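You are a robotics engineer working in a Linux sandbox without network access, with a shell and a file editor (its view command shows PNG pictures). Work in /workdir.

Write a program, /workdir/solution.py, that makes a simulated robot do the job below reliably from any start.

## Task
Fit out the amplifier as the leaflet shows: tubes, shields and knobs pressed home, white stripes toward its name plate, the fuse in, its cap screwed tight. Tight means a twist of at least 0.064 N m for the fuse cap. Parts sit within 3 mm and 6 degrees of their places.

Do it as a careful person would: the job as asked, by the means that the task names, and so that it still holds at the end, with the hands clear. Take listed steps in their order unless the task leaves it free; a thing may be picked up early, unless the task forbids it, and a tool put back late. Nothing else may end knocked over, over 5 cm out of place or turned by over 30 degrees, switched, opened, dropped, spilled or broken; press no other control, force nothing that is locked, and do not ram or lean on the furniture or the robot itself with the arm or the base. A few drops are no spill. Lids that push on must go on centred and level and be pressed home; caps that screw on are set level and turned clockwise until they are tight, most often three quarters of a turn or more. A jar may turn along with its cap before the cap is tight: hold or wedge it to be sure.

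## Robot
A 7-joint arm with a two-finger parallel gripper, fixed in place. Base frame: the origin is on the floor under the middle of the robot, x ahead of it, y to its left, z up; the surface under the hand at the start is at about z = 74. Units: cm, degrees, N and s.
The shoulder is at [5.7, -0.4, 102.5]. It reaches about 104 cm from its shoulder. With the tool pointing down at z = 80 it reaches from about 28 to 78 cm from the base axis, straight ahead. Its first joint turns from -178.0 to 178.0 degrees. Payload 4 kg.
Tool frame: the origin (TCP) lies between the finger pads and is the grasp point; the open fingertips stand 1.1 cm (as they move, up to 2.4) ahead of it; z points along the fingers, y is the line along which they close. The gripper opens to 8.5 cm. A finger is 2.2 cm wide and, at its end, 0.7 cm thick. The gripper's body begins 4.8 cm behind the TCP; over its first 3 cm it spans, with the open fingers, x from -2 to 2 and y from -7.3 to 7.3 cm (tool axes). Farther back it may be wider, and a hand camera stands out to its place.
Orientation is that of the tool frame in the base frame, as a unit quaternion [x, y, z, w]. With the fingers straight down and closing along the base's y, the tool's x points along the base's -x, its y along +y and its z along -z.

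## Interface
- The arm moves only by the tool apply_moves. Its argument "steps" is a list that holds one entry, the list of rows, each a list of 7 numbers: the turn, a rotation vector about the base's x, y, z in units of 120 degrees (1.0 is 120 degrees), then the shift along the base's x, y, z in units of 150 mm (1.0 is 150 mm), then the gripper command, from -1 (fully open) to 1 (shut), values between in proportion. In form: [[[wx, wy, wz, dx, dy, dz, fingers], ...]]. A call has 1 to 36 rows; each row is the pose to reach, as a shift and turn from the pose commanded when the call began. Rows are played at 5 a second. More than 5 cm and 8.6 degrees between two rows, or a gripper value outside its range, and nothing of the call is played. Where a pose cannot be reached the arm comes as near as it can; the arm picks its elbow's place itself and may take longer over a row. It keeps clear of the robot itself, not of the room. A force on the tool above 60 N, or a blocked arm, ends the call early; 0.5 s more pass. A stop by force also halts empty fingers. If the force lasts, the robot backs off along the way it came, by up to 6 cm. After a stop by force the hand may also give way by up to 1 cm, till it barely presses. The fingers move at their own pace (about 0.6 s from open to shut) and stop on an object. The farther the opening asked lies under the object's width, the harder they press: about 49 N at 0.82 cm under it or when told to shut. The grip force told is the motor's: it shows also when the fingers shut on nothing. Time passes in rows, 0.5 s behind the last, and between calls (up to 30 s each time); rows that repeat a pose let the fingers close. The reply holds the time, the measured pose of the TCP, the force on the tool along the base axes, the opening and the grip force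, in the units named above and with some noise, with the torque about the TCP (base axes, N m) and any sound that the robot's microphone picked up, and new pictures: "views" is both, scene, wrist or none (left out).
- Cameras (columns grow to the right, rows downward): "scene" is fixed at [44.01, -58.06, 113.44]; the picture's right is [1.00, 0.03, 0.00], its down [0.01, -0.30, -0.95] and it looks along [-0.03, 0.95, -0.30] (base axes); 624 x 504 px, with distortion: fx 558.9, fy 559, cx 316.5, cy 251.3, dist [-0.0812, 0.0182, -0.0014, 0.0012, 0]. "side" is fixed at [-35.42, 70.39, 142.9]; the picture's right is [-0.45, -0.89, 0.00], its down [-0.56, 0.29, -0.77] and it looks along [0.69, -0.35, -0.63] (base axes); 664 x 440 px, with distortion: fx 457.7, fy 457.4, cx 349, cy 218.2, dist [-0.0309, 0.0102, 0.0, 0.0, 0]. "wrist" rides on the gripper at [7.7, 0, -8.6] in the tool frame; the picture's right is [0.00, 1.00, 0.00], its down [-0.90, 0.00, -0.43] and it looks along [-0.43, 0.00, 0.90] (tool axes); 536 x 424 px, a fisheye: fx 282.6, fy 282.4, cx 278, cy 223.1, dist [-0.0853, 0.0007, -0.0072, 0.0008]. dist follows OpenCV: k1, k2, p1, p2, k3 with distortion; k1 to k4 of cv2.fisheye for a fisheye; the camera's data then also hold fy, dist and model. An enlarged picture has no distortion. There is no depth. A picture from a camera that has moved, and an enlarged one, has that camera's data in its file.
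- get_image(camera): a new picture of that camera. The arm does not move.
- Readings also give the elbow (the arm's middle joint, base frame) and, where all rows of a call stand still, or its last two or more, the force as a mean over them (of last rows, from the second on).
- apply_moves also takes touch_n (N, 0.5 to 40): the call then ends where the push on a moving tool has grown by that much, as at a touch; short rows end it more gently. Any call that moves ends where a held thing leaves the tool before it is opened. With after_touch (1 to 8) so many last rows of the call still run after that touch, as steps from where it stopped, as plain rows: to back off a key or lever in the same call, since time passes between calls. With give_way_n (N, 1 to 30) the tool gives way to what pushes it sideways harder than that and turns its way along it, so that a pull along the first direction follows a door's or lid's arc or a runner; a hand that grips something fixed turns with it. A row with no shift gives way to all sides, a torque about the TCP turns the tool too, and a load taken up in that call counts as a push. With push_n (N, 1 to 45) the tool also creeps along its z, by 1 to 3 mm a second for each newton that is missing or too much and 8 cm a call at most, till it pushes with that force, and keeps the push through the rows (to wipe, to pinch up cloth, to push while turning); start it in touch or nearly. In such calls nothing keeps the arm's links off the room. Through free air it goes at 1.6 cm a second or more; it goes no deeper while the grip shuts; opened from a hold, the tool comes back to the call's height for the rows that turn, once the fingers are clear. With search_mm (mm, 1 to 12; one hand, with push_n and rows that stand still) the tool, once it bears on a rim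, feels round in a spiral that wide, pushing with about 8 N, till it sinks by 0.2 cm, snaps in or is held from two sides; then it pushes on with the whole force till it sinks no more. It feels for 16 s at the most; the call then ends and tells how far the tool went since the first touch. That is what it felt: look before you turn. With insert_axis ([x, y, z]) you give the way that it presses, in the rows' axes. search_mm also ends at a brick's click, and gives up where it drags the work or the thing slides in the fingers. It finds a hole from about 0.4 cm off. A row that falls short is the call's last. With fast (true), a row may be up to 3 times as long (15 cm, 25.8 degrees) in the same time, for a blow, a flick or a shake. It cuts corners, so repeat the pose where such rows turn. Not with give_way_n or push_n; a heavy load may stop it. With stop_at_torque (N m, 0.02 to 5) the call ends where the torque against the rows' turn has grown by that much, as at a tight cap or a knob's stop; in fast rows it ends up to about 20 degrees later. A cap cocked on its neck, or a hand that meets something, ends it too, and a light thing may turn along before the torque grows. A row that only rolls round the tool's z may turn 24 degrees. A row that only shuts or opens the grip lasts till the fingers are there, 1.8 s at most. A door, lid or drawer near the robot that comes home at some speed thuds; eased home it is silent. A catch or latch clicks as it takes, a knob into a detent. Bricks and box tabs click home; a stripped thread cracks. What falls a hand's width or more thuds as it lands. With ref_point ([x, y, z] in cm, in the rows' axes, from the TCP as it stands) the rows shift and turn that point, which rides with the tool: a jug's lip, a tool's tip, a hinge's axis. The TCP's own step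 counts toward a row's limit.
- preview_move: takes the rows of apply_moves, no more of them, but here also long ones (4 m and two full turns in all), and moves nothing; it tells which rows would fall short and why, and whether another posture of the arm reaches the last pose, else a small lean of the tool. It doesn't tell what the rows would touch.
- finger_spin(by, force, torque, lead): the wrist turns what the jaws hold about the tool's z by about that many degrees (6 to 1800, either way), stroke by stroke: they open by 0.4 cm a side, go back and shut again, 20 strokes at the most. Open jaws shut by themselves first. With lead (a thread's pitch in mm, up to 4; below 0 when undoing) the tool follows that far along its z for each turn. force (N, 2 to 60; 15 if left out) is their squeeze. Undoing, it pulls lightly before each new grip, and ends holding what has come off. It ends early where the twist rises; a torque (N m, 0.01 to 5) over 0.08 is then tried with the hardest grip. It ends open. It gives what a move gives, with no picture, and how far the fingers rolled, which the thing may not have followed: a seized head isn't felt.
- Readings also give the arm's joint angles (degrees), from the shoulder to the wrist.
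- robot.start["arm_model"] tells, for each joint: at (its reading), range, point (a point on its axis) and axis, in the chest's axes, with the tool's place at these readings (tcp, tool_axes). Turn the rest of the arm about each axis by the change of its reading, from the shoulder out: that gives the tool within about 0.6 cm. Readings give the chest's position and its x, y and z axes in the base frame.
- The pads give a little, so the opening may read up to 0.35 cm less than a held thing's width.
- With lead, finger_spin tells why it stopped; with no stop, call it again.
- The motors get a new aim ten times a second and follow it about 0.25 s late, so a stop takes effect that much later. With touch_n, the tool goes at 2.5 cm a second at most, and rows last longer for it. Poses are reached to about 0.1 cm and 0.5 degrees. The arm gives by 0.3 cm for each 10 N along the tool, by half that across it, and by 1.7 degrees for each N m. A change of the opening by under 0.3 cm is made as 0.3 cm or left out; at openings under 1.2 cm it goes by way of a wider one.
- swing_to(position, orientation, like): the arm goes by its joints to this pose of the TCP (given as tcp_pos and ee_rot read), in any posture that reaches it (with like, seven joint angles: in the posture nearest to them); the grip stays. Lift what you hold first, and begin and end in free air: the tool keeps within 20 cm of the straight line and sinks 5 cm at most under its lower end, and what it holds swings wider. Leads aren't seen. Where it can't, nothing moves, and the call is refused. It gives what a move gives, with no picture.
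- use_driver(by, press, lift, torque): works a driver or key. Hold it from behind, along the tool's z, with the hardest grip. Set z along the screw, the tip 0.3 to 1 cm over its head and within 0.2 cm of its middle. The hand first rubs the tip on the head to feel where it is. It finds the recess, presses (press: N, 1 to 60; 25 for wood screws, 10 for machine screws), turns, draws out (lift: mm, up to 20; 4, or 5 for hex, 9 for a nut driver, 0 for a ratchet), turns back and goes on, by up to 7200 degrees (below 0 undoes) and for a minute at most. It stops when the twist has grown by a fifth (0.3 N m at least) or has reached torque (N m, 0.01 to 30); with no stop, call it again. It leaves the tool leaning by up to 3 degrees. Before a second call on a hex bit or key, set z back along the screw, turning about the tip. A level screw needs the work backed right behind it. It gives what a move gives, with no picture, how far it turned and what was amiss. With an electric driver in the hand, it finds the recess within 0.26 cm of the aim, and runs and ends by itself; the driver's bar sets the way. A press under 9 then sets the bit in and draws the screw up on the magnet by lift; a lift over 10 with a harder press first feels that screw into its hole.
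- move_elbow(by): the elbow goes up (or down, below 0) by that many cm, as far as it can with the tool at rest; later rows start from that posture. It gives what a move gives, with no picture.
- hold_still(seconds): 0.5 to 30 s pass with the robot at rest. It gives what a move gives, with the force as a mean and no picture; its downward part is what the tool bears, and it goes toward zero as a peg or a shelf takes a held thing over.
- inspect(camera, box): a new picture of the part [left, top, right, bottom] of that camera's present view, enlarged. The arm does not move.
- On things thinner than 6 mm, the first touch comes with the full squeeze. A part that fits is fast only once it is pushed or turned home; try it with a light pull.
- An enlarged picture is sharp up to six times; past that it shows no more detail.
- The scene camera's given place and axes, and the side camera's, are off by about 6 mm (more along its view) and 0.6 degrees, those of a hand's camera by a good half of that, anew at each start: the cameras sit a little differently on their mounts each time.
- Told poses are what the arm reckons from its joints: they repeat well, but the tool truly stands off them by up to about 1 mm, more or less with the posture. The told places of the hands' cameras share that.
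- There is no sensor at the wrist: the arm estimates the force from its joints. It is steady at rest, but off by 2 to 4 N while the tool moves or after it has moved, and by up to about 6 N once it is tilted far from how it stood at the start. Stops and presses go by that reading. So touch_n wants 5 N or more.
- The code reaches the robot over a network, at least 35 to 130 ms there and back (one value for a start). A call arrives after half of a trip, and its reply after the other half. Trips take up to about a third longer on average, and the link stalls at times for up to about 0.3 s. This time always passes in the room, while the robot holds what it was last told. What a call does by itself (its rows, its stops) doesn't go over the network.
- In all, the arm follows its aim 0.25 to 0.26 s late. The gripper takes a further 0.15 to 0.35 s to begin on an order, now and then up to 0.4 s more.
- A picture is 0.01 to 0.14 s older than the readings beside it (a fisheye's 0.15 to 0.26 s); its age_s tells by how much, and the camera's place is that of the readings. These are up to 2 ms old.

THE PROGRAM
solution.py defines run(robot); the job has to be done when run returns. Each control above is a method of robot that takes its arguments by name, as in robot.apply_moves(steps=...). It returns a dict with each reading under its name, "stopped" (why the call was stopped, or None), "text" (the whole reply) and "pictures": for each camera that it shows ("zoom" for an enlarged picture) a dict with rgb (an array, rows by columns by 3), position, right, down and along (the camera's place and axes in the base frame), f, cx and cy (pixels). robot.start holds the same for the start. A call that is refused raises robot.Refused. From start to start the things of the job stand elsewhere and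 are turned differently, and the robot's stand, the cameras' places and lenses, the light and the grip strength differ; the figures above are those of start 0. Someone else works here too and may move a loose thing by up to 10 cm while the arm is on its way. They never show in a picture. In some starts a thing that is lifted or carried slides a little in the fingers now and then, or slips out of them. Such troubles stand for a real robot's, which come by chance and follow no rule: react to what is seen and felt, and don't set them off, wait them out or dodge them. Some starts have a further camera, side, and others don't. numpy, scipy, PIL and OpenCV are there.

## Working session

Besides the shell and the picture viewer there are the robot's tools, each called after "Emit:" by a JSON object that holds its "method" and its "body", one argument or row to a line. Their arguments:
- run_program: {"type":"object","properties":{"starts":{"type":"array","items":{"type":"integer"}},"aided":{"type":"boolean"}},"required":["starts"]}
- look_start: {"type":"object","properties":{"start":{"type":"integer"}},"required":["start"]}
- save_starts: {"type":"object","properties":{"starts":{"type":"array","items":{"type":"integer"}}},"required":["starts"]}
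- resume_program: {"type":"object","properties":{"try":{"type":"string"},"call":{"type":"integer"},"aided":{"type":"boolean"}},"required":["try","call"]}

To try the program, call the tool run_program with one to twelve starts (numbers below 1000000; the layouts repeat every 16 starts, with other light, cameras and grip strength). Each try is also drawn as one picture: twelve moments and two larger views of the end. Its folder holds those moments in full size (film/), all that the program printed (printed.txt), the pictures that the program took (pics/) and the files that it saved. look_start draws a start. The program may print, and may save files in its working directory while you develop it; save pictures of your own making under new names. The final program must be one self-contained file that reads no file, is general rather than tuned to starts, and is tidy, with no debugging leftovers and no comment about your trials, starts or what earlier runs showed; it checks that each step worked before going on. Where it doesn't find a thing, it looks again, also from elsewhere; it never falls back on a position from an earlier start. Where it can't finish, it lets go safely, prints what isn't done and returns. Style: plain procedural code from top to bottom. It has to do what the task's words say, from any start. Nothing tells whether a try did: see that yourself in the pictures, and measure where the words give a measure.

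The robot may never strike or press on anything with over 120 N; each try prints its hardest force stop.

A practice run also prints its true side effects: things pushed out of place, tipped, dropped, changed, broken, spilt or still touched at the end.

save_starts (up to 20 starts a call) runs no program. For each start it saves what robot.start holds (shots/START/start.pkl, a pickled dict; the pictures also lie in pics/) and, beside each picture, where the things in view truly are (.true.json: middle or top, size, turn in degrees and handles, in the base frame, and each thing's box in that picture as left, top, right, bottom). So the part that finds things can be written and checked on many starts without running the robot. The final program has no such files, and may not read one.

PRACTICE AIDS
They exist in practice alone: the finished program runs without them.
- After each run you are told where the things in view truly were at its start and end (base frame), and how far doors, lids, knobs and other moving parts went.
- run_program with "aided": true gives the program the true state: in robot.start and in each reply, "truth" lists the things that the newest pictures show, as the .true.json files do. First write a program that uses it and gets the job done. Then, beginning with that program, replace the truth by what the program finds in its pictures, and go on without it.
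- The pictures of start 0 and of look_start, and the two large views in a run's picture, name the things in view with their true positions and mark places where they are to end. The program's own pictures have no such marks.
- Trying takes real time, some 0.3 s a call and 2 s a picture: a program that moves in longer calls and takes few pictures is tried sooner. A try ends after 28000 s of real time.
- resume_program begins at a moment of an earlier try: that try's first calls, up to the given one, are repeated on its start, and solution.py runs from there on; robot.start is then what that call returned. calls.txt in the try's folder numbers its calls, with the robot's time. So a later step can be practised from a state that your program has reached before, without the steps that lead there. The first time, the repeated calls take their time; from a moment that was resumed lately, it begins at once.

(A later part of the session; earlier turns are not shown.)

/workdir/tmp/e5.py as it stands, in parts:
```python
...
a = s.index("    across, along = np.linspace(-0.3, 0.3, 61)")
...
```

View /workdir/tmp/a.png

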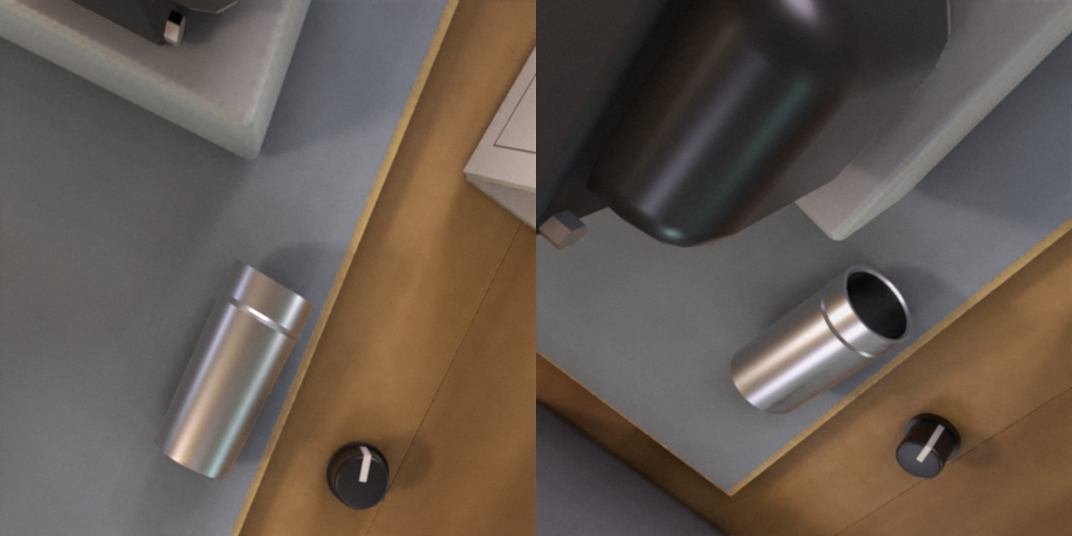

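```bash
cd /workdir; awk '{printf "%s:%s:%s ", $1,$2,substr($4,1,4)}' runs/033_start271/calls.txt | fold -w 4000 | cut -c1-4000 | head -5; grep -n -E "=====|move:|Setback|secure" runs/034_start271/log.txt | cut -c1-150
```

```text
1:5.1:appl 2:6.3:hold 3:6.3:insp 4:11.3:swin 5:12.5:hold 6:12.5:insp 7:15.1:swin 8:16.2:hold 9:16.3:insp 10:20.1:swin 11:21.2:hold 12:21.3:insp 13:23.3:appl 14:24.5:hold 15:24.5:insp 16:26.3:appl 17:27.4:hold 18:27.5:insp 19:31.5:swin 20:32.7:hold 21:32.7:insp 22:35.4:swin 23:36.5:hold 24:36.6:insp 25:38.7:appl 26:39.9:hold 27:40.0:insp 28:42.4:appl 29:43.5:hold 30:43.6:insp 31:46.5:swin 32:47.7:hold 33:47.8:insp 34:50.9:appl 35:52.1:hold 36:52.1:insp 37:55.1:appl 38:56.3:hold 39:56.3:insp 40:58.4:appl 41:59.6:hold 42:59.6:insp 43:62.4:appl 44:63.6:hold 45:63.6:insp 46:67.8:swin 47:68.9:hold 48:69.0:insp 49:72.8:appl 50:73.9:hold 51:74.0:insp 52:76.2:appl 53:77.4:hold 54:77.4:insp 55:83.0:swin 56:84.1:hold 57:84.2:insp 58:90.7:swin 59:91.8:hold 60:91.9:insp 61:93.7:appl 62:94.8:hold 63:94.9:insp 64:97.6:swin 65:98.8:hold 66:98.8:insp 67:100.8:appl 68:102.0:hold 69:102.0:insp 70:105.4:swin 71:106.5:hold 72:106.6:insp 73:108.6:appl 74:109.7:hold 75:109.8:insp 76:114.6:swin 77:115.8:hold 78:115.8:insp 79:117.6:appl 80:118.7:hold 81:118.8:insp 82:122.3:appl 83:123.4:hold 84:123.5:insp 85:125.3:appl 86:126.5:hold 87:126.5:insp 88:142.0:appl 89:143.2:hold 90:143.2:insp 91:146.0:appl 92:147.2:hold 93:147.2:insp 94:163.3:appl 95:164.5:hold 96:164.6:insp 97:167.9:appl 98:169.1:hold 99:169.1:insp 100:184.0:appl 101:185.2:hold 102:185.2:insp 103:188.6:appl 104:189.8:hold 105:189.8:insp 106:206.0:swin 107:207.1:hold 108:207.2:insp 109:208.9:appl 110:210.1:hold 111:210.1:insp 112:225.4:appl 113:226.5:hold 114:226.6:insp 115:228.4:appl 116:229.5:hold 117:229.6:insp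 118:240.3:appl 119:243.6:swin 120:244.7:appl 121:245.8:hold 122:245.8:insp 123:248.5:appl 124:249.6:hold 125:249.7:insp 126:263.1:swin 127:264.2:hold 128:264.3:insp 129:266.1:appl 130:267.3:hold 131:267.3:insp 132:278.4:appl 133:279.6:hold 134:279.6:insp 135:282.9:appl 136:284.1:hold 137:284.1:insp 138:294.3:appl 139:295.4:appl 140:300.8:swin 141:302.1:appl 142:303.2:hold 143:303.3:insp 144:305.7:appl 145:306.8:hold 146:308.4:appl 147:309.5:hold 148:310.8:appl 149:312.0:hold 150:312.1:insp 151:314.0:appl 152:317.7:swin 153:319.3:appl 154:320.4:hold 155:320.5:insp 156:321.9:appl 157:324.2:appl 158:325.3:appl 159:326.5:appl 160:328.3:appl 161:329.6:appl 162:330.8:hold 163:330.8:insp 164:337.4:swin 165:338.5:hold 166:338.6:insp 167:345.6:appl 168:350.9:swin 169:351.8:appl 170:353.0:hold 171:353.0:insp 172:355.3:appl 173:356.4:hold 174:358.1:appl 175:359.2:hold 176:360.6:appl 177:361.7:hold 178:361.8:insp 179:363.9:appl 180:375.0:swin 181:376.1:appl 182:377.3:hold 183:377.4:insp 184:378.8:appl 185:381.2:appl 186:383.4:appl 187:384.8:appl 188:390.1:appl 189:391.4:appl 190:392.6:hold 191:392.6:insp 192:393.8:appl 193:394.8:appl 194:396.1:appl 195:397.3:appl 196:400.8:swin 197:401.9:hold 198:402.0:insp 199:405.0:swin 200:406.1:hold 201:406.2:insp 202:412.2:appl 203:420.0:swin 204:420.8:appl 205:421.9:hold 206:422.0:insp 207:424.8:appl 208:425.9:hold 209:427.1:appl 210:428.3:hold 211:429.6:appl 212:430.8:hold 213:430.8:insp 214:432.5:appl 215:437.7:swin 216:438.8:appl 217:439.9:hold 218:440.0:insp 219:441.5:appl 220:445.6:appl 221:447.4:appl 222:448.9:appl 223:450.1:appl 224:451.7:appl 225:453.5:appl 226:456.3:swin 227:457.4:hold 228:457.5:insp 229:460.7:swin 230:461.9:hold 231:461.9:insp 232:465.8:swin 233:466.9:hold 234:466.9:insp 235:472.6:appl 236:479.0:swin 237:479.9:appl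 238:481.1:hold 239:481.1:insp 240:484.1:appl 241:485.2:hold 242:486.8:appl 243:487.9:hold 244:489.3:appl 245:490.4:hold 246:490.5:insp 247:492.5:appl 248:495.3:swin 249:496.4:appl 250:497.6:hold 251:497.6:insp 252:499.2:appl 253:503.0:appl 254:504.8:appl 255:506.5:appl 256:508.1:appl 257:509.2:appl 258:511.0:appl 259:512.2:appl 260:516.3:swin 261:517.5:hold 262:517.5:insp 263:521.1:swin 264:522.2:hold 265:522.3:insp 266:524.2:swin 267:525.8:appl 268:526.9:hold 269:527.0:insp 270:535.0:appl 271:542.8:swin 272:543.8:appl 273:544.9:hold 274:545.0:insp 275:547.3:appl 276:548.5:hold 277:550.1:appl 278:551.3:hold 279:552
.6:appl 280:553.8:hold 281:553.8:insp 282:555.2:appl 283:564.2:swin 284:565.1:appl 285:566.2:hold 286:566.3:insp 287:567.7:appl 288:571.8:appl 289:573.0:appl 290:575.5:appl 291:576.6:appl 292:577.9:appl 293:581.5:swin 294:582.6:hold 295:582.7:insp 296:584.5:appl 297:585.6:hold 298:585.7:insp 299:591.5:appl 300:597.9:swin 301:598.6:appl 302:599.8:hold 303:599.8:insp 304:602.9:appl 305:604.0:hold 306:605.2:appl 307:606.4:hold 308:607.7:appl 309:608.9:hold 310:608.9:insp 311:610.9:appl 312:617.1:swin 313:618.3:appl 314:619.4:hold 315:619.5:insp 316:621.0:appl 317:624.9:appl 318:626.7:appl 319:628.4:appl 320:630.2:appl 321:631.7:appl 322:632.7:appl 323:634.4:appl 324:636.0:appl 325:637.9:appl 326:639.1:hold 327:639.1:insp 328:643.0:appl 329:646.6:swin 330:647.8:appl 331:648.9:hold 332:649.0:insp 333:651.6:appl 334:652.7:hold 335:653.9:appl 336:655.0:hold 337:656.2:appl 338:657.3:hold 339:657.4:insp 340:659.0:appl 341:663.4:swin 342:664.7:appl 343:665.9:hold 344:665.9:insp 345:667.5:appl 346:670.9:appl 347:672.6:appl 348:674.4:appl 349:676.0:appl 350:677.1:appl 351:678.6:appl 352:680.2:appl 353:687.5:swin 354:688.6:hold 355:688.7:insp 356:692.2:appl 357:696.0:swin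 358:697.0:appl 359:698.2:hold 360:698.2:insp 361:701.0:appl 362:702.2:hold 363:703.3:appl 364:704.5:hold 365:705.6:appl 366:706.8:hold 367:706.8:insp 368:708.2:appl 369:712.5:swin 370:713.5:appl 371:714.6:hold 372:714.7:insp 373:716.1:appl 374:719.6:appl 375:721.3:appl 376:723.1:appl 377:724.6:appl 378:725.8:appl 379:727.3:appl 380:728.7:appl 381:730.1:appl 382:731.2:hold 383:731.3:insp 384:735.0:appl 385:739.1:swin 386:740.3:appl 387:741.5:hold 388:741.5:insp 389:744.3:appl 390:745.4:hold 391:746.6:appl 392:747.7:hold 393:748.9:appl 394:750.0:hold 395:750.1:insp 396:751.9:appl 397:756.2:swin 398:757.3:appl 399:758.5:hold 400:758.5:insp 401:760.0:appl 402:763.3:appl 403:765.0:appl 404:766.8:appl 405:768.3:appl 406:769.5:appl 407:771.0:appl 408:772.4:appl 409:773.7:appl 410:774.9:hold 411:775.0:insp 412:777.2:appl 413:778.4:hold 414:778.4:insp 415:781.2:swin 416:782.4:hold 417:782.5:insp 418:788.6:appl 419:795.9:swin 420:796.7:appl 421:797.8:hold 422:798.0:insp 423:800.1:appl 424:801.3:hold 425:802.4:appl 426:803.6:hold 427:804.5:appl 428:805.7:hold 429:805.7:insp 430:807.1:appl 431:810.3:swin 432:812.2:appl 433:813.4:hold 434:813.4:insp 435:814.9:appl 436:816.8:appl 437:818.2:appl 438:819.3:appl 439:820.5:appl 440:824.1:swin 441:825.3:hold 442:825.3:insp 443:829.1:swin 444:830.2:hold 445:830.3:insp 446:834.9:appl 447:841.0:swin 448:841.7:appl 449:842.9:hold 450:842.9:insp 451:845.1:appl 452:846.2:hold 453:847.5:appl 454:848.6:hold 455:849.7:appl 456:850.9:hold 457:850.9:insp 458:853.3:appl 459:856.4:swin 460:859.4:swin 461:860.7:appl 462:861.9:hold 463:861.9:insp 464:863.4:appl 465:865.5:appl 466:866.5:appl 467:868.4:appl 468:871.4:appl 469:875.1:swin 470:876.3:appl 471:877.4:hold 472:877.5:insp 473:880.2:appl 474:881.3:hold 475:882.5:appl 476:883.6:hold 477:884.6:appl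 478:885.8:hold 479:885.8:insp 480:888.0:appl 481:894.3:swin 482:895.5:appl 483:896.6:hold 484:896.7:insp 485:898.1:appl 486:905.9:appl 487:907.6:appl 488:909.4:appl 489:911.1:appl 490:912.7:appl 491:913.8:appl 492:915.4:appl 493:916.9:appl 494:922.8:swin 495:924.0:hold 496:924.0:insp 497:927.0:swin 498:928.1:hold 499:928.1:insp 500:931.2:swin 501:932.4:hold 502:932.4:insp 503:938.2:appl 504:943.0:swin 505:943.7:appl 506:944.9:hold 507:944.9:insp 508:947.5:appl 509:948.7:hold 510:949.8:appl 511:951.0:hold 512:951.9:appl 513:953.3:hold 514:953.3:insp 515:954.5:appl 516:957.9:swin 517:959.0:appl 518:960.2:hold 519:960.2:insp 520:962.1:appl 521:964.1:appl 522:965.2:appl 523:966.2:appl 524:967.5:appl 525:968.6:appl 526:973.0:swin 527:974.2:hold 528:974.2:insp 529:977.8:swin 530:979.0:hold 531:979.0:insp 532:983.1:appl 533:984.1:appl 534:994.0:swin 535:995.0:appl 536:996.2:hold 537:996.2:insp 538:998.3:appl 539:999.4:hold 540:1000.6:appl 541:1001.7:hold 542:1002.7:appl 543:1003.9:hold 544:1003.9:insp 545:1005.6:a
ppl 546:1011.1:swin 547:1012.5:appl 548:1013.6:hold 549:1013.7:insp 550:1015.4:appl 551:1016.9:appl 552:1018.0:hold 553:1018.1:insp 554:1019.2:appl 555:1020.4:hold 556:1020.4:insp 557:1021.9:appl 558:1023.4:appl 559:1024.5:hold 560:1024.6:insp 561:1025.9:appl 562:1027.2:appl 563:1029.6:appl 564:1030.8:hold 565:1030.8:insp 566:1032.3:appl 567:1033.8:appl 568:1035.0:hold 569:1035.0:insp 570:1036.0:appl 571:1037.1:hold 572:1037.2:insp 573:1038.6:appl 574:1040.0:appl 575:1041.1:hold 576:1041.2:insp 577:1042.5:appl 578:1043.8:appl 579:1045.7:appl 580:1049.3:swin 581:1052.7:swin 582:1054.1:appl 583:1055.2:hold 584:1055.3:insp 585:1056.9:appl 586:1058.6:appl 587:1063.9:swin 588:1065.4:appl 589:1066.5:hold 590:1066.6:insp 591:1068.8:appl 592:1070.7:appl 593:1071.9:appl 594:1073.0:appl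 595:1074.4:appl 596:1075.9:appl 597:1077.1:hold 598:1077.1:insp 599:1079.5:appl 600:1080.6:hold 601:1080.7:insp 602:1089.7:appl 603:1091.8:appl 604:1092.9:hold 605:1093.0:insp 606:1095.1:appl 607:1096.3:hold 608:1097.4:appl 609:1098.6:hold 610:1099.6:appl 611:1100.7:hold 612:1100.8:insp 613:1102.0:appl 614:1106.9:swin 615:1111.7:swin 616:1112.5:appl 617:1113.6:hold 618:1113.7:insp 619:1115.1:appl 620:1117.3:appl 621:1118.5:appl 622:1119.8:appl 623:1123.0:appl 624:1126.5:swin 625:1127.7:appl 626:1128.8:hold 627:1128.9:insp 628:1131.5:appl 629:1132.6:hold 630:1133.9:appl 631:1135.1:hold 632:1136.0:appl 633:1137.2:hold 634:1137.2:insp 635:1139.2:appl 636:1151.1:swin 637:1151.9:appl 638:1153.0:hold 639:1153.1:insp 640:1154.5:appl 641:1162.3:appl 642:1164.4:appl 643:1166.1:appl 644:1167.9:appl 645:1169.6:appl 646:1171.2:appl 647:1172.3:appl 648:1173.9:appl 649:1175.6:appl 650:1177.0:appl 651:1178.2:hold 652:1178.2:insp 653:1183.6:swin 654:1184.5:appl 655:1185.7:hold 656:1185.8:insp 657:1188.8:swin 658:1190.0:hold 659:1190.2:insp 660:1196.8:appl 661:1199.4:swin 662:1200.1:appl 663:1201.3:hold 664:1201.3:insp 665:1203.4:appl 666:1204.5:hold 667:1205.7:appl 668:1206.8:hold 669:1207.8:appl 670:1209.0:hold 671:1209.0:insp 672:1210.4:appl 673:1219.1:swin 674:1220.4:appl 675:1221.8:appl 676:1223.3:appl 677:1225.0:appl 678:1226.2:hold 679:1226.2:insp 680:1227.9:appl 681:1229.1:hold 682:1229.1:insp 683:1230.9:appl 684:1232.1:hold 685:1232.1:insp 686:1236.3:appl 687:1237.4:hold 688:1237.5:insp 689:1241.3:swin 690:1242.4:hold 691:1242.5:insp 692:1251.2:appl 693:1259.3:swin 694:1260.2:appl 695:1261.4:hold 696:1261.4:insp 697:1263.3:appl 698:1264.5:hold 699:1265.7:appl 700:1266.8:hold 701:1267.8:appl 702:1268.9:hold 703:1269.0:insp 704:1270.1:appl 705:1272.9:swin 706:1273.8:appl 707:1275.0:hold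 708:1275.0:insp 709:1276.5:appl 710:1278.8:appl 711:1279.9:appl 712:1281.1:appl 713:1282.5:appl 714:1285.7:swin 715:1286.8:hold 716:1286.9:insp 717:1290.1:swin 718:1291.3:hold 719:1291.3:insp 720:1300.0:appl 721:1305.5:swin 722:1306.2:appl 723:1307.4:hold 724:1307.4:insp 725:1309.5:appl 726:1310.7:hold 727:1311.8:appl 728:1313.0:hold 729:1313.9:appl 730:1315.0:hold 731:1315.1:insp 732:1316.7:appl 733:1321.3:swin 734:1325.9:swin 735:1326.8:appl 736:1328.0:hold 737:1328.0:insp 738:1329.4:appl 739:1331.7:appl 740:1332.7:appl 741:1333.8:appl 742:1337.0:appl 743:1341.0:swin 744:1342.1:appl 745:1343.3:hold 746:1343.3:insp 747:1345.9:appl 748:1347.0:hold 749:1348.2:appl 750:1349.4:hold 751:1350.3:appl 752:1351.5:hold 753:1351.5:insp 754:1353.4:appl 755:1365.7:swin 756:1366.5:appl 757:1367.6:hold 758:1367.7:insp 759:1369.1:appl 760:1376.8:appl 761:1378.8:appl 762:1380.5:appl 763:1382.3:appl 764:1384.0:appl 765:1385.8:appl 766:1387.3:appl 767:1388.3:appl 768:1389.9:appl 769:1391.6:appl 770:1393.4:appl 771:1394.2:appl 772:1395.4:hold 773:1395.4:insp 774:1398.1:appl 775:1400.0:appl 776:1401.2:hold 777:1401.2:insp 778:1402.7:appl 779:1403.9:hold 780:1405.0:appl 781:1406.2:hold 782:1407.5:appl 783:1408.7:hold 784:1408.7:insp 785:1411.2:appl 786:1415.7:swin 787:1416.9:appl 788:1418.0:hold 789:1418.1:insp 790:1419.5:appl 791:1425.4:appl 792:1426.6:appl 793:1427.5:appl 794:1429.3:appl 795:1431.2:a
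ppl 796:1432.3:hold 797:1432.4:insp 798:1436.8:swin 799:1437.6:appl 800:1438.8:hold 801:1438.8:insp 802:1440.6:appl 803:1441.8:hold 804:1441.8:insp 805:1447.8:appl 806:1449.0:appl 807:1457.7:swin 808:1458.9:appl 809:1460.0:hold 810:1460.1:insp 811:1462.2:appl 812:1463.3:hold 813:1464.5:appl 814:1465.7:hold 815:1466.6:appl 816:1467.8:hold 817:1467.8:insp 818:1469.4:appl 819:1477.0:swin 820:1478.1:appl 821:1479.2:hold 822:1479.3:insp 823:1480.8:appl 824:1483.1:appl 825:1484.3:appl 826:1485.4:appl 827:1487.0:appl 828:1488.3:appl 829:1492.6:swin 830:1493.8:hold 831:1493.8:insp 832:1497.4:swin 833:1498.1:appl 834:1499.3:hold 835:1499.3:insp 836:1503.5:appl 837:1504.8:appl 838:1509.4:swin 839:1510.6:appl 840:1511.7:hold 841:1511.8:insp 842:1513.7:appl 843:1514.8:hold 844:1516.0:appl 845:1517.2:hold 846:1518.1:appl 847:1519.3:hold 848:1519.3:insp 849:1520.7:appl 850:1526.5:swin 851:1532.4:swin 852:1533.3:appl 853:1534.5:hold 854:1534.5:insp 855:1536.0:appl 856:1538.1:appl 857:1539.2:appl 858:1540.4:appl 859:1542.6:appl 860:1554.1:swin 861:1555.3:appl 862:1556.5:hold 863:1556.5:insp 864:1558.7:appl 865:1559.9:hold 866:1561.2:appl 867:1562.4:hold 868:1563.3:appl 869:1564.5:hold 870:1564.5:insp 871:1566.4:appl 872:1569.9:swin 873:1571.1:appl 874:1572.2:hold 875:1572.3:insp 876:1573.7:appl 877:1579.3:appl 878:1639.5:fing 879:1675.8:fing 880:1687.5:fing 881:1688.8:appl 882:1690.1:appl 883:1691.7:appl 884:1696.1:swin 885:1697.0:appl 886:1698.2:hold 887:1698.2:insp 888:1701.8:swin 889:1702.5:appl 890:1703.7:hold 891:1703.7:insp 892:1705.5:appl 893:1706.7:hold 894:1706.7:insp 895:1711.4:appl 896:1714.0:swin 897:1714.9:appl 898:1716.0:hold 899:1716.1:insp 900:1717.8:appl 901:1719.0:hold 902:1720.1:appl 903:1721.2:hold 904:1722.2:appl 905:1723.3:hold 906:1723.4:insp 907:1725.7:appl 908:1726.9:hold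 909:1726.9:insp 910:1728.4:appl 911:1733.0:appl 912:1734.7:appl 913:1736.5:appl 914:1738.0:appl 915:1739.4:appl 916:1740.3:appl 917:1741.9:appl 918:1748.5:swin 919:1749.7:hold 920:1749.7:insp 921:1754.3:swin 922:1755.2:appl 923:1756.5:hold 924:1756.5:insp 925:1758.8:appl 926:1760.0:hold 927:1760.0:insp 928:1765.4:appl 929:1766.6:appl 930:1769.6:swin 931:1770.5:appl 932:1771.7:hold 933:1771.7:insp 934:1773.4:appl 935:1774.6:hold 936:1775.7:appl 937:1776.9:hold 938:1778.6:appl 939:1779.7:hold 940:1779.8:insp 941:1781.6:appl 942:1785.5:swin 943:1787.2:appl 944:1788.3:hold 945:1788.4:insp 946:1789.8:appl 947:1794.4:appl 948:1796.1:appl 949:1797.9:appl 950:1799.7:appl 951:1800.8:appl 952:1801.8:appl 953:1802.9:appl 954:1805.1:appl 955:1806.2:hold 956:1806.3:insp 957:1807.9:appl 958:1809.4:appl 959:1816.9:swin 
19: 210.0 ===== rectifier (-5.2, 5.5, 81.4)
24: 223.7 move: pitch 90 cost 7.9 open 1.1 to [22.3  1.7 76.8] tilt 90
37: 272.6 move: pitch 45 cost 8.4 open 1.1 to [-31.5  -7.5  75.6] tilt 0
50: 326.0 move: pitch 0 cost 1.8 open 1.1 to [-5.2  5.5 80.4] tilt 0
64: 375.7 ===== power tube (0.0, 5.5, 81.4)
69: 385.0 move: pitch 0 cost 2.6 open 1.1 to [ 0.   5.5 80.4] tilt 0
83: 433.9 ===== power tube (5.2, 5.5, 81.4)
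88: 443.8 move: pitch 55 cost 8.2 open 1.1 to [-31.5  -7.5  75.6] tilt 0
103: 510.4 move: pitch 0 cost 5.1 open 1.1 to [-31.5   0.   75.6] tilt 0
116: 562.8 move: pitch 0 cost 1.8 open 1.1 to [ 5.2  5.5 80.4] tilt 0
131: 608.1 ===== small tube (-5.5, -1.8, 81.1)
132: 608.1 move: pitch 0 cost 2.0 open 1.1 to [-5.5 -1.8 80.4] tilt 0
145: 655.4 ===== small tube (0.0, -1.8, 81.1)
146: 655.4 move: pitch 0 cost 2.1 open 1.1 to [ 0.  -1.8 80.4] tilt 0
159: 696.4 ===== small tube (5.5, -1.8, 81.1)
160: 696.4 move: pitch 0 cost 2.0 open 1.1 to [ 5.5 -1.8 80.4] tilt 0
173: 738.5 ===== shield (-5.5, -1.8, 81.1)
177: 746.1 move: pitch 90 cost 5.8 open 1.1 to [30.7 -0.4 76.7] tilt 90
189: 791.7 move: pitch 55 cost 8.8 open 1.1 to [24.5  1.5 75.2] tilt 0
198: 827.6 move: pitch 0 cost 2.5 open 1.1 to [-5.5 -1.8 80.2] tilt 0
211: 880.4 ===== shield (0.0, -1.8, 81.1)
216: 888.5 move: pitch 120 cost 5.6 open 1.1 to [30.7 -0.4 76.7] tilt 90
229: 931.7 move: pitch 70 cost 11.1 open 1.1 to [24.5  1.5 75.2] tilt 0
238: 968.8 move: pitch 0 cost 2.5 open 1.1 to [ 0.  -1.8 80.2] tilt 0
252:1031.8 ===== shield (5.5, -1.8, 81.1)
256:1043.1 move: pitch 45 cost 6.7 open 1.1 to [26.   3.  75.2] tilt 0
265:1082.2 move: pitch 0 cost 2.5 open 1.1 to [ 5.5 -1.8 80.2] tilt 0
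280:1143.1 ===== fuse (-12.45, -5.0, 82.0)
281:1143.1 move: pitch 0 cost 4.9 open 1.1 to [-12.4  -5.   80.2] tilt 0
291:1180.5 ===== fuse cap (-12.45, -5.0, 82.0)
295:1190.2 move: pitch 120 cost 8.7 open 1.1 to [40.  -7.9 75.2] tilt 90
307:1240.3 move: pitch 63 cost 8.5 open 1.1 to [39.5 -7.5 74. ] tilt 0
316:1280.7 move: pitch 0 cost 3.0 open 1.1 to [-12.4  -5.   80.8] tilt 0
329:1431.0 ===== knob (7.0, -7.2, 81.75)
334:1441.4 move: pitch 0 cost 4.1 open 1.1 to [ 7.  -7.2 80.5] tilt 0
348:1486.5 ===== knob (13.5, -7.2, 81.75)
353:1496.5 move: pitch 0 cost 4.0 open 1.1 to [13.5 -7.2 80.5] tilt 0
```

View /workdir/runs/033_start271/film.png

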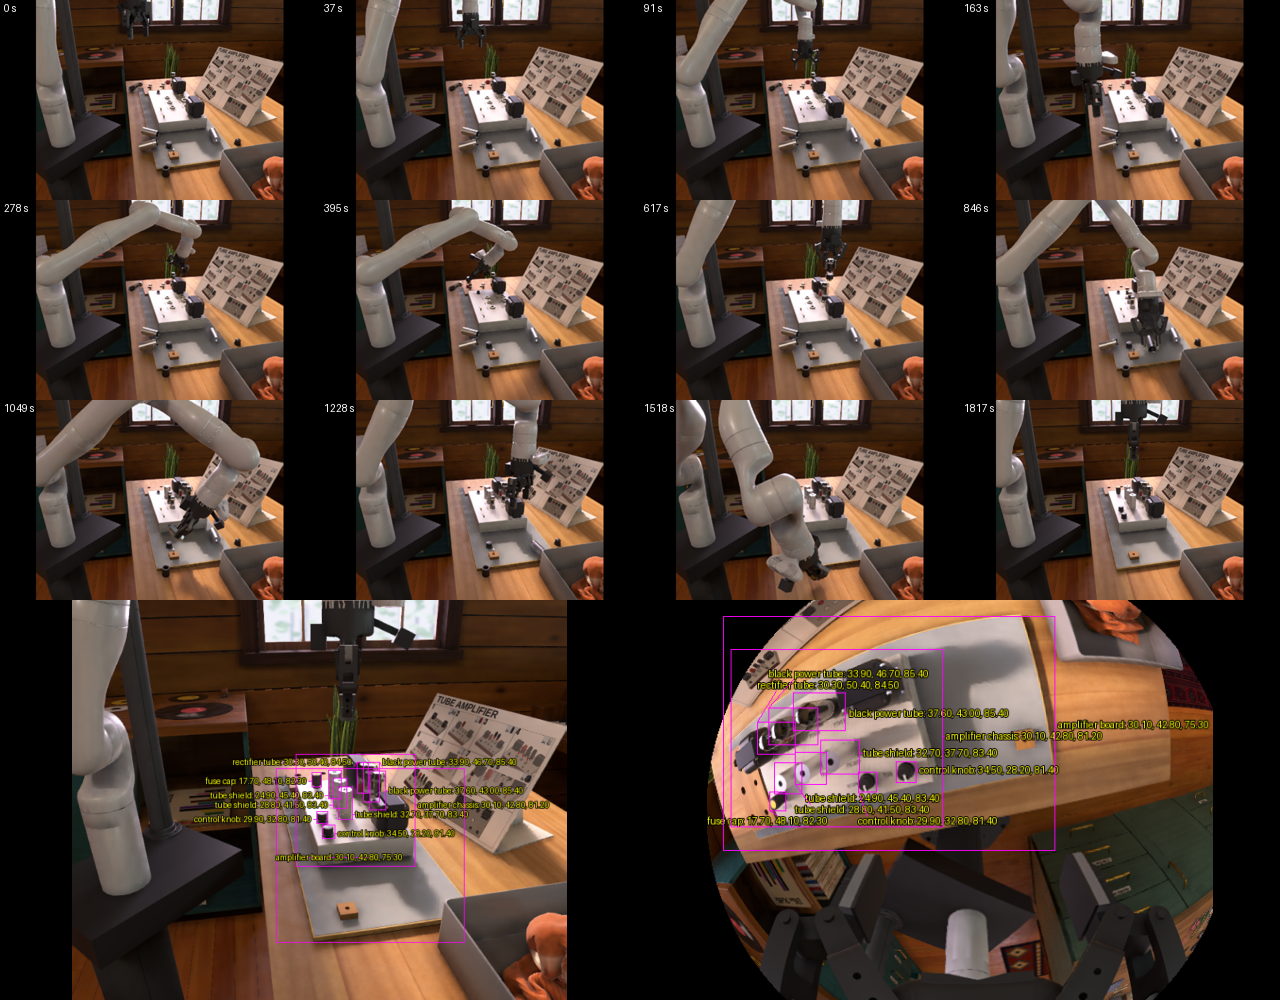

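Emit:
{"method": "resume_program", "body": {
  "try": "033_start271",
  "call": 551
}}

```text
start 271: the program ran to its end; ended at 1023 s after 1 calls; force stops 0; side effects: amp shield1 is still touched; picture: runs/044_start271/film.png
truly, at the start (base frame, cm): glass fuse middle [47.0, 15.2, 76.8], turned -45.0 degrees; rectifier tube middle [7.1, 77.6, 75.6], turned 111.0 degrees; black power tube middle [-5.6, 57.1, 76.5], turned 158.0 degrees; black power tube middle [13.1, 70.4, 80.6], turned -45.0 degrees; small glass tube middle [7.4, 54.8, 78.7], turned -45.0 degrees; tube shield middle [32.9, 21.0, 76.6], turned 101.0 degrees; small glass tube middle [12.7, 60.1, 78.7], turned -45.0 degrees; tube shield middle [36.9, 14.7, 76.4], turned -87.0 degrees; small glass tube middle [18.0, 65.4, 78.7], turned -45.0 degrees; tube shield middle [54.4, 32.9, 76.6], turned -143.0 degrees; control knob middle [42.8, 19.0, 76.1], turned -61.0 degrees; control knob middle [62.6, 36.0, 74.9], turned -121.0 degrees; fuse cap middle [48.8, 7.9, 75.5], turned -35.0 degrees; amplifier chassis middle [30.0, 42.8, 81.2], turned -45.0 degrees; amplifier board middle [30.0, 42.8, 75.3], turned -45.0 degrees
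truly, at the end (base frame, cm): glass fuse middle [47.0, 15.2, 76.8], turned -45.0 degrees; rectifier tube middle [30.3, 50.4, 84.5], turned -45.0 degrees; black power tube middle [37.6, 43.0, 85.4], turned -43.0 degrees; black power tube middle [33.9, 46.7, 85.4], turned -46.0 degrees; small glass tube middle [28.8, 41.5, 83.2], turned 0.0 degrees; tube shield middle [24.9, 45.4, 83.4], turned 90.0 degrees; small glass tube middle [24.9, 45.4, 83.2], turned -135.0 degrees; tube shield middle [48.0, 27.1, 78.5], turned -73.0 degrees; small glass tube middle [32.7, 37.7, 83.2], turned 0.0 degrees; tube shield middle [54.4, 32.9, 76.6], turned -143.0 degrees; control knob middle [42.9, 19.0, 76.1], turned -61.0 degrees; control knob middle [62.6, 36.0, 74.9], turned -121.0 degrees; fuse cap middle [48.8, 7.9, 75.5], turned -35.0 degrees; amplifier chassis middle [30.0, 42.8, 81.2], turned -45.0 degrees; amplifier board middle [30.0, 42.8, 75.3], turned -45.0 degrees; orange t-shirt middle [80.6, 19.2, 77.6], its own corners (two of the hem, then the upper outer ends) [[86.6, 13.9, 74.5], [80.9, 18.4, 74.5], [84.1, 29.6, 74.5], [79.1, 9.9, 74.5]], the middle of its top edge [76.3, 26.7, 74.9], 20% lying open
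t: 1021.9
tcp_pos: [49.07, 25.51, 78.96]
ee_rot: [0.78, -0.425, -0.402, -0.224]
wrist_force: [-4.0, 0.5, 0.0]
ft_torque: [0.27, -0.07, -0.18]
finger_gap: 2.76
grasp_force: 39.8
joint angles: [2.2, 63.1, -3.4, 79.2, -45.0, 75.8, -34.7]
elbow: [43.51, 0.9, 121.6]
joints allow a turn about the tool's z of: [150.0, -280.0]
chest position: [-0.02, 0.0, 102.5]
chest axes: [[1.0, 0.0, 0.0], [0.0, 1.0, 0.0], [0.0, 0.0, 1.0]]
stopped in row 4: the force on the tool changed by as much as was asked; the commanded pose now lies on the row's line, as far along as the tool got
t: 1023.0
tcp_pos: [49.08, 25.51, 78.96]
ee_rot: [0.78, -0.425, -0.402, -0.224]
wrist_force: [-4.3, 0.7, 0.1]
mean force: [-4.12, 0.63, 0.02]
ft_torque: [0.23, -0.07, -0.2]
finger_gap: 2.76
grasp_force: 39.9
joint angles: [2.2, 63.1, -3.4, 79.1, -45.0, 75.8, -34.7]
elbow: [43.5, 0.92, 121.49]
chest position: [-0.02, 0.0, 102.5]
chest axes: [[1.0, 0.0, 0.0], [0.0, 1.0, 0.0], [0.0, 0.0, 1.0]]
```

```bash
cd /workdir && ls runs/044_start271/film runs/044_start271/pics; python3 - <<'E'
import cv2, glob, numpy as np
im = cv2.imread('/workdir/runs/044_start271/film.png'); print(im.shape)
cv2.imwrite('/workdir/tmp/a.png', cv2.resize(im[600:], None, fx=1.25, fy=1.25, interpolation=cv2.INTER_CUBIC))
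E
```

```text
runs/044_start271/film:
00_0s.png
01_26s.png
02_62s.png
03_91s.png
04_122s.png
05_240s.png
06_311s.png
07_446s.png
08_553s.png
09_691s.png
10_948s.png
11_1023s.png
(1000, 1280, 3)ls: cannot access 'runs/044_start271/pics': No such file or directory
```

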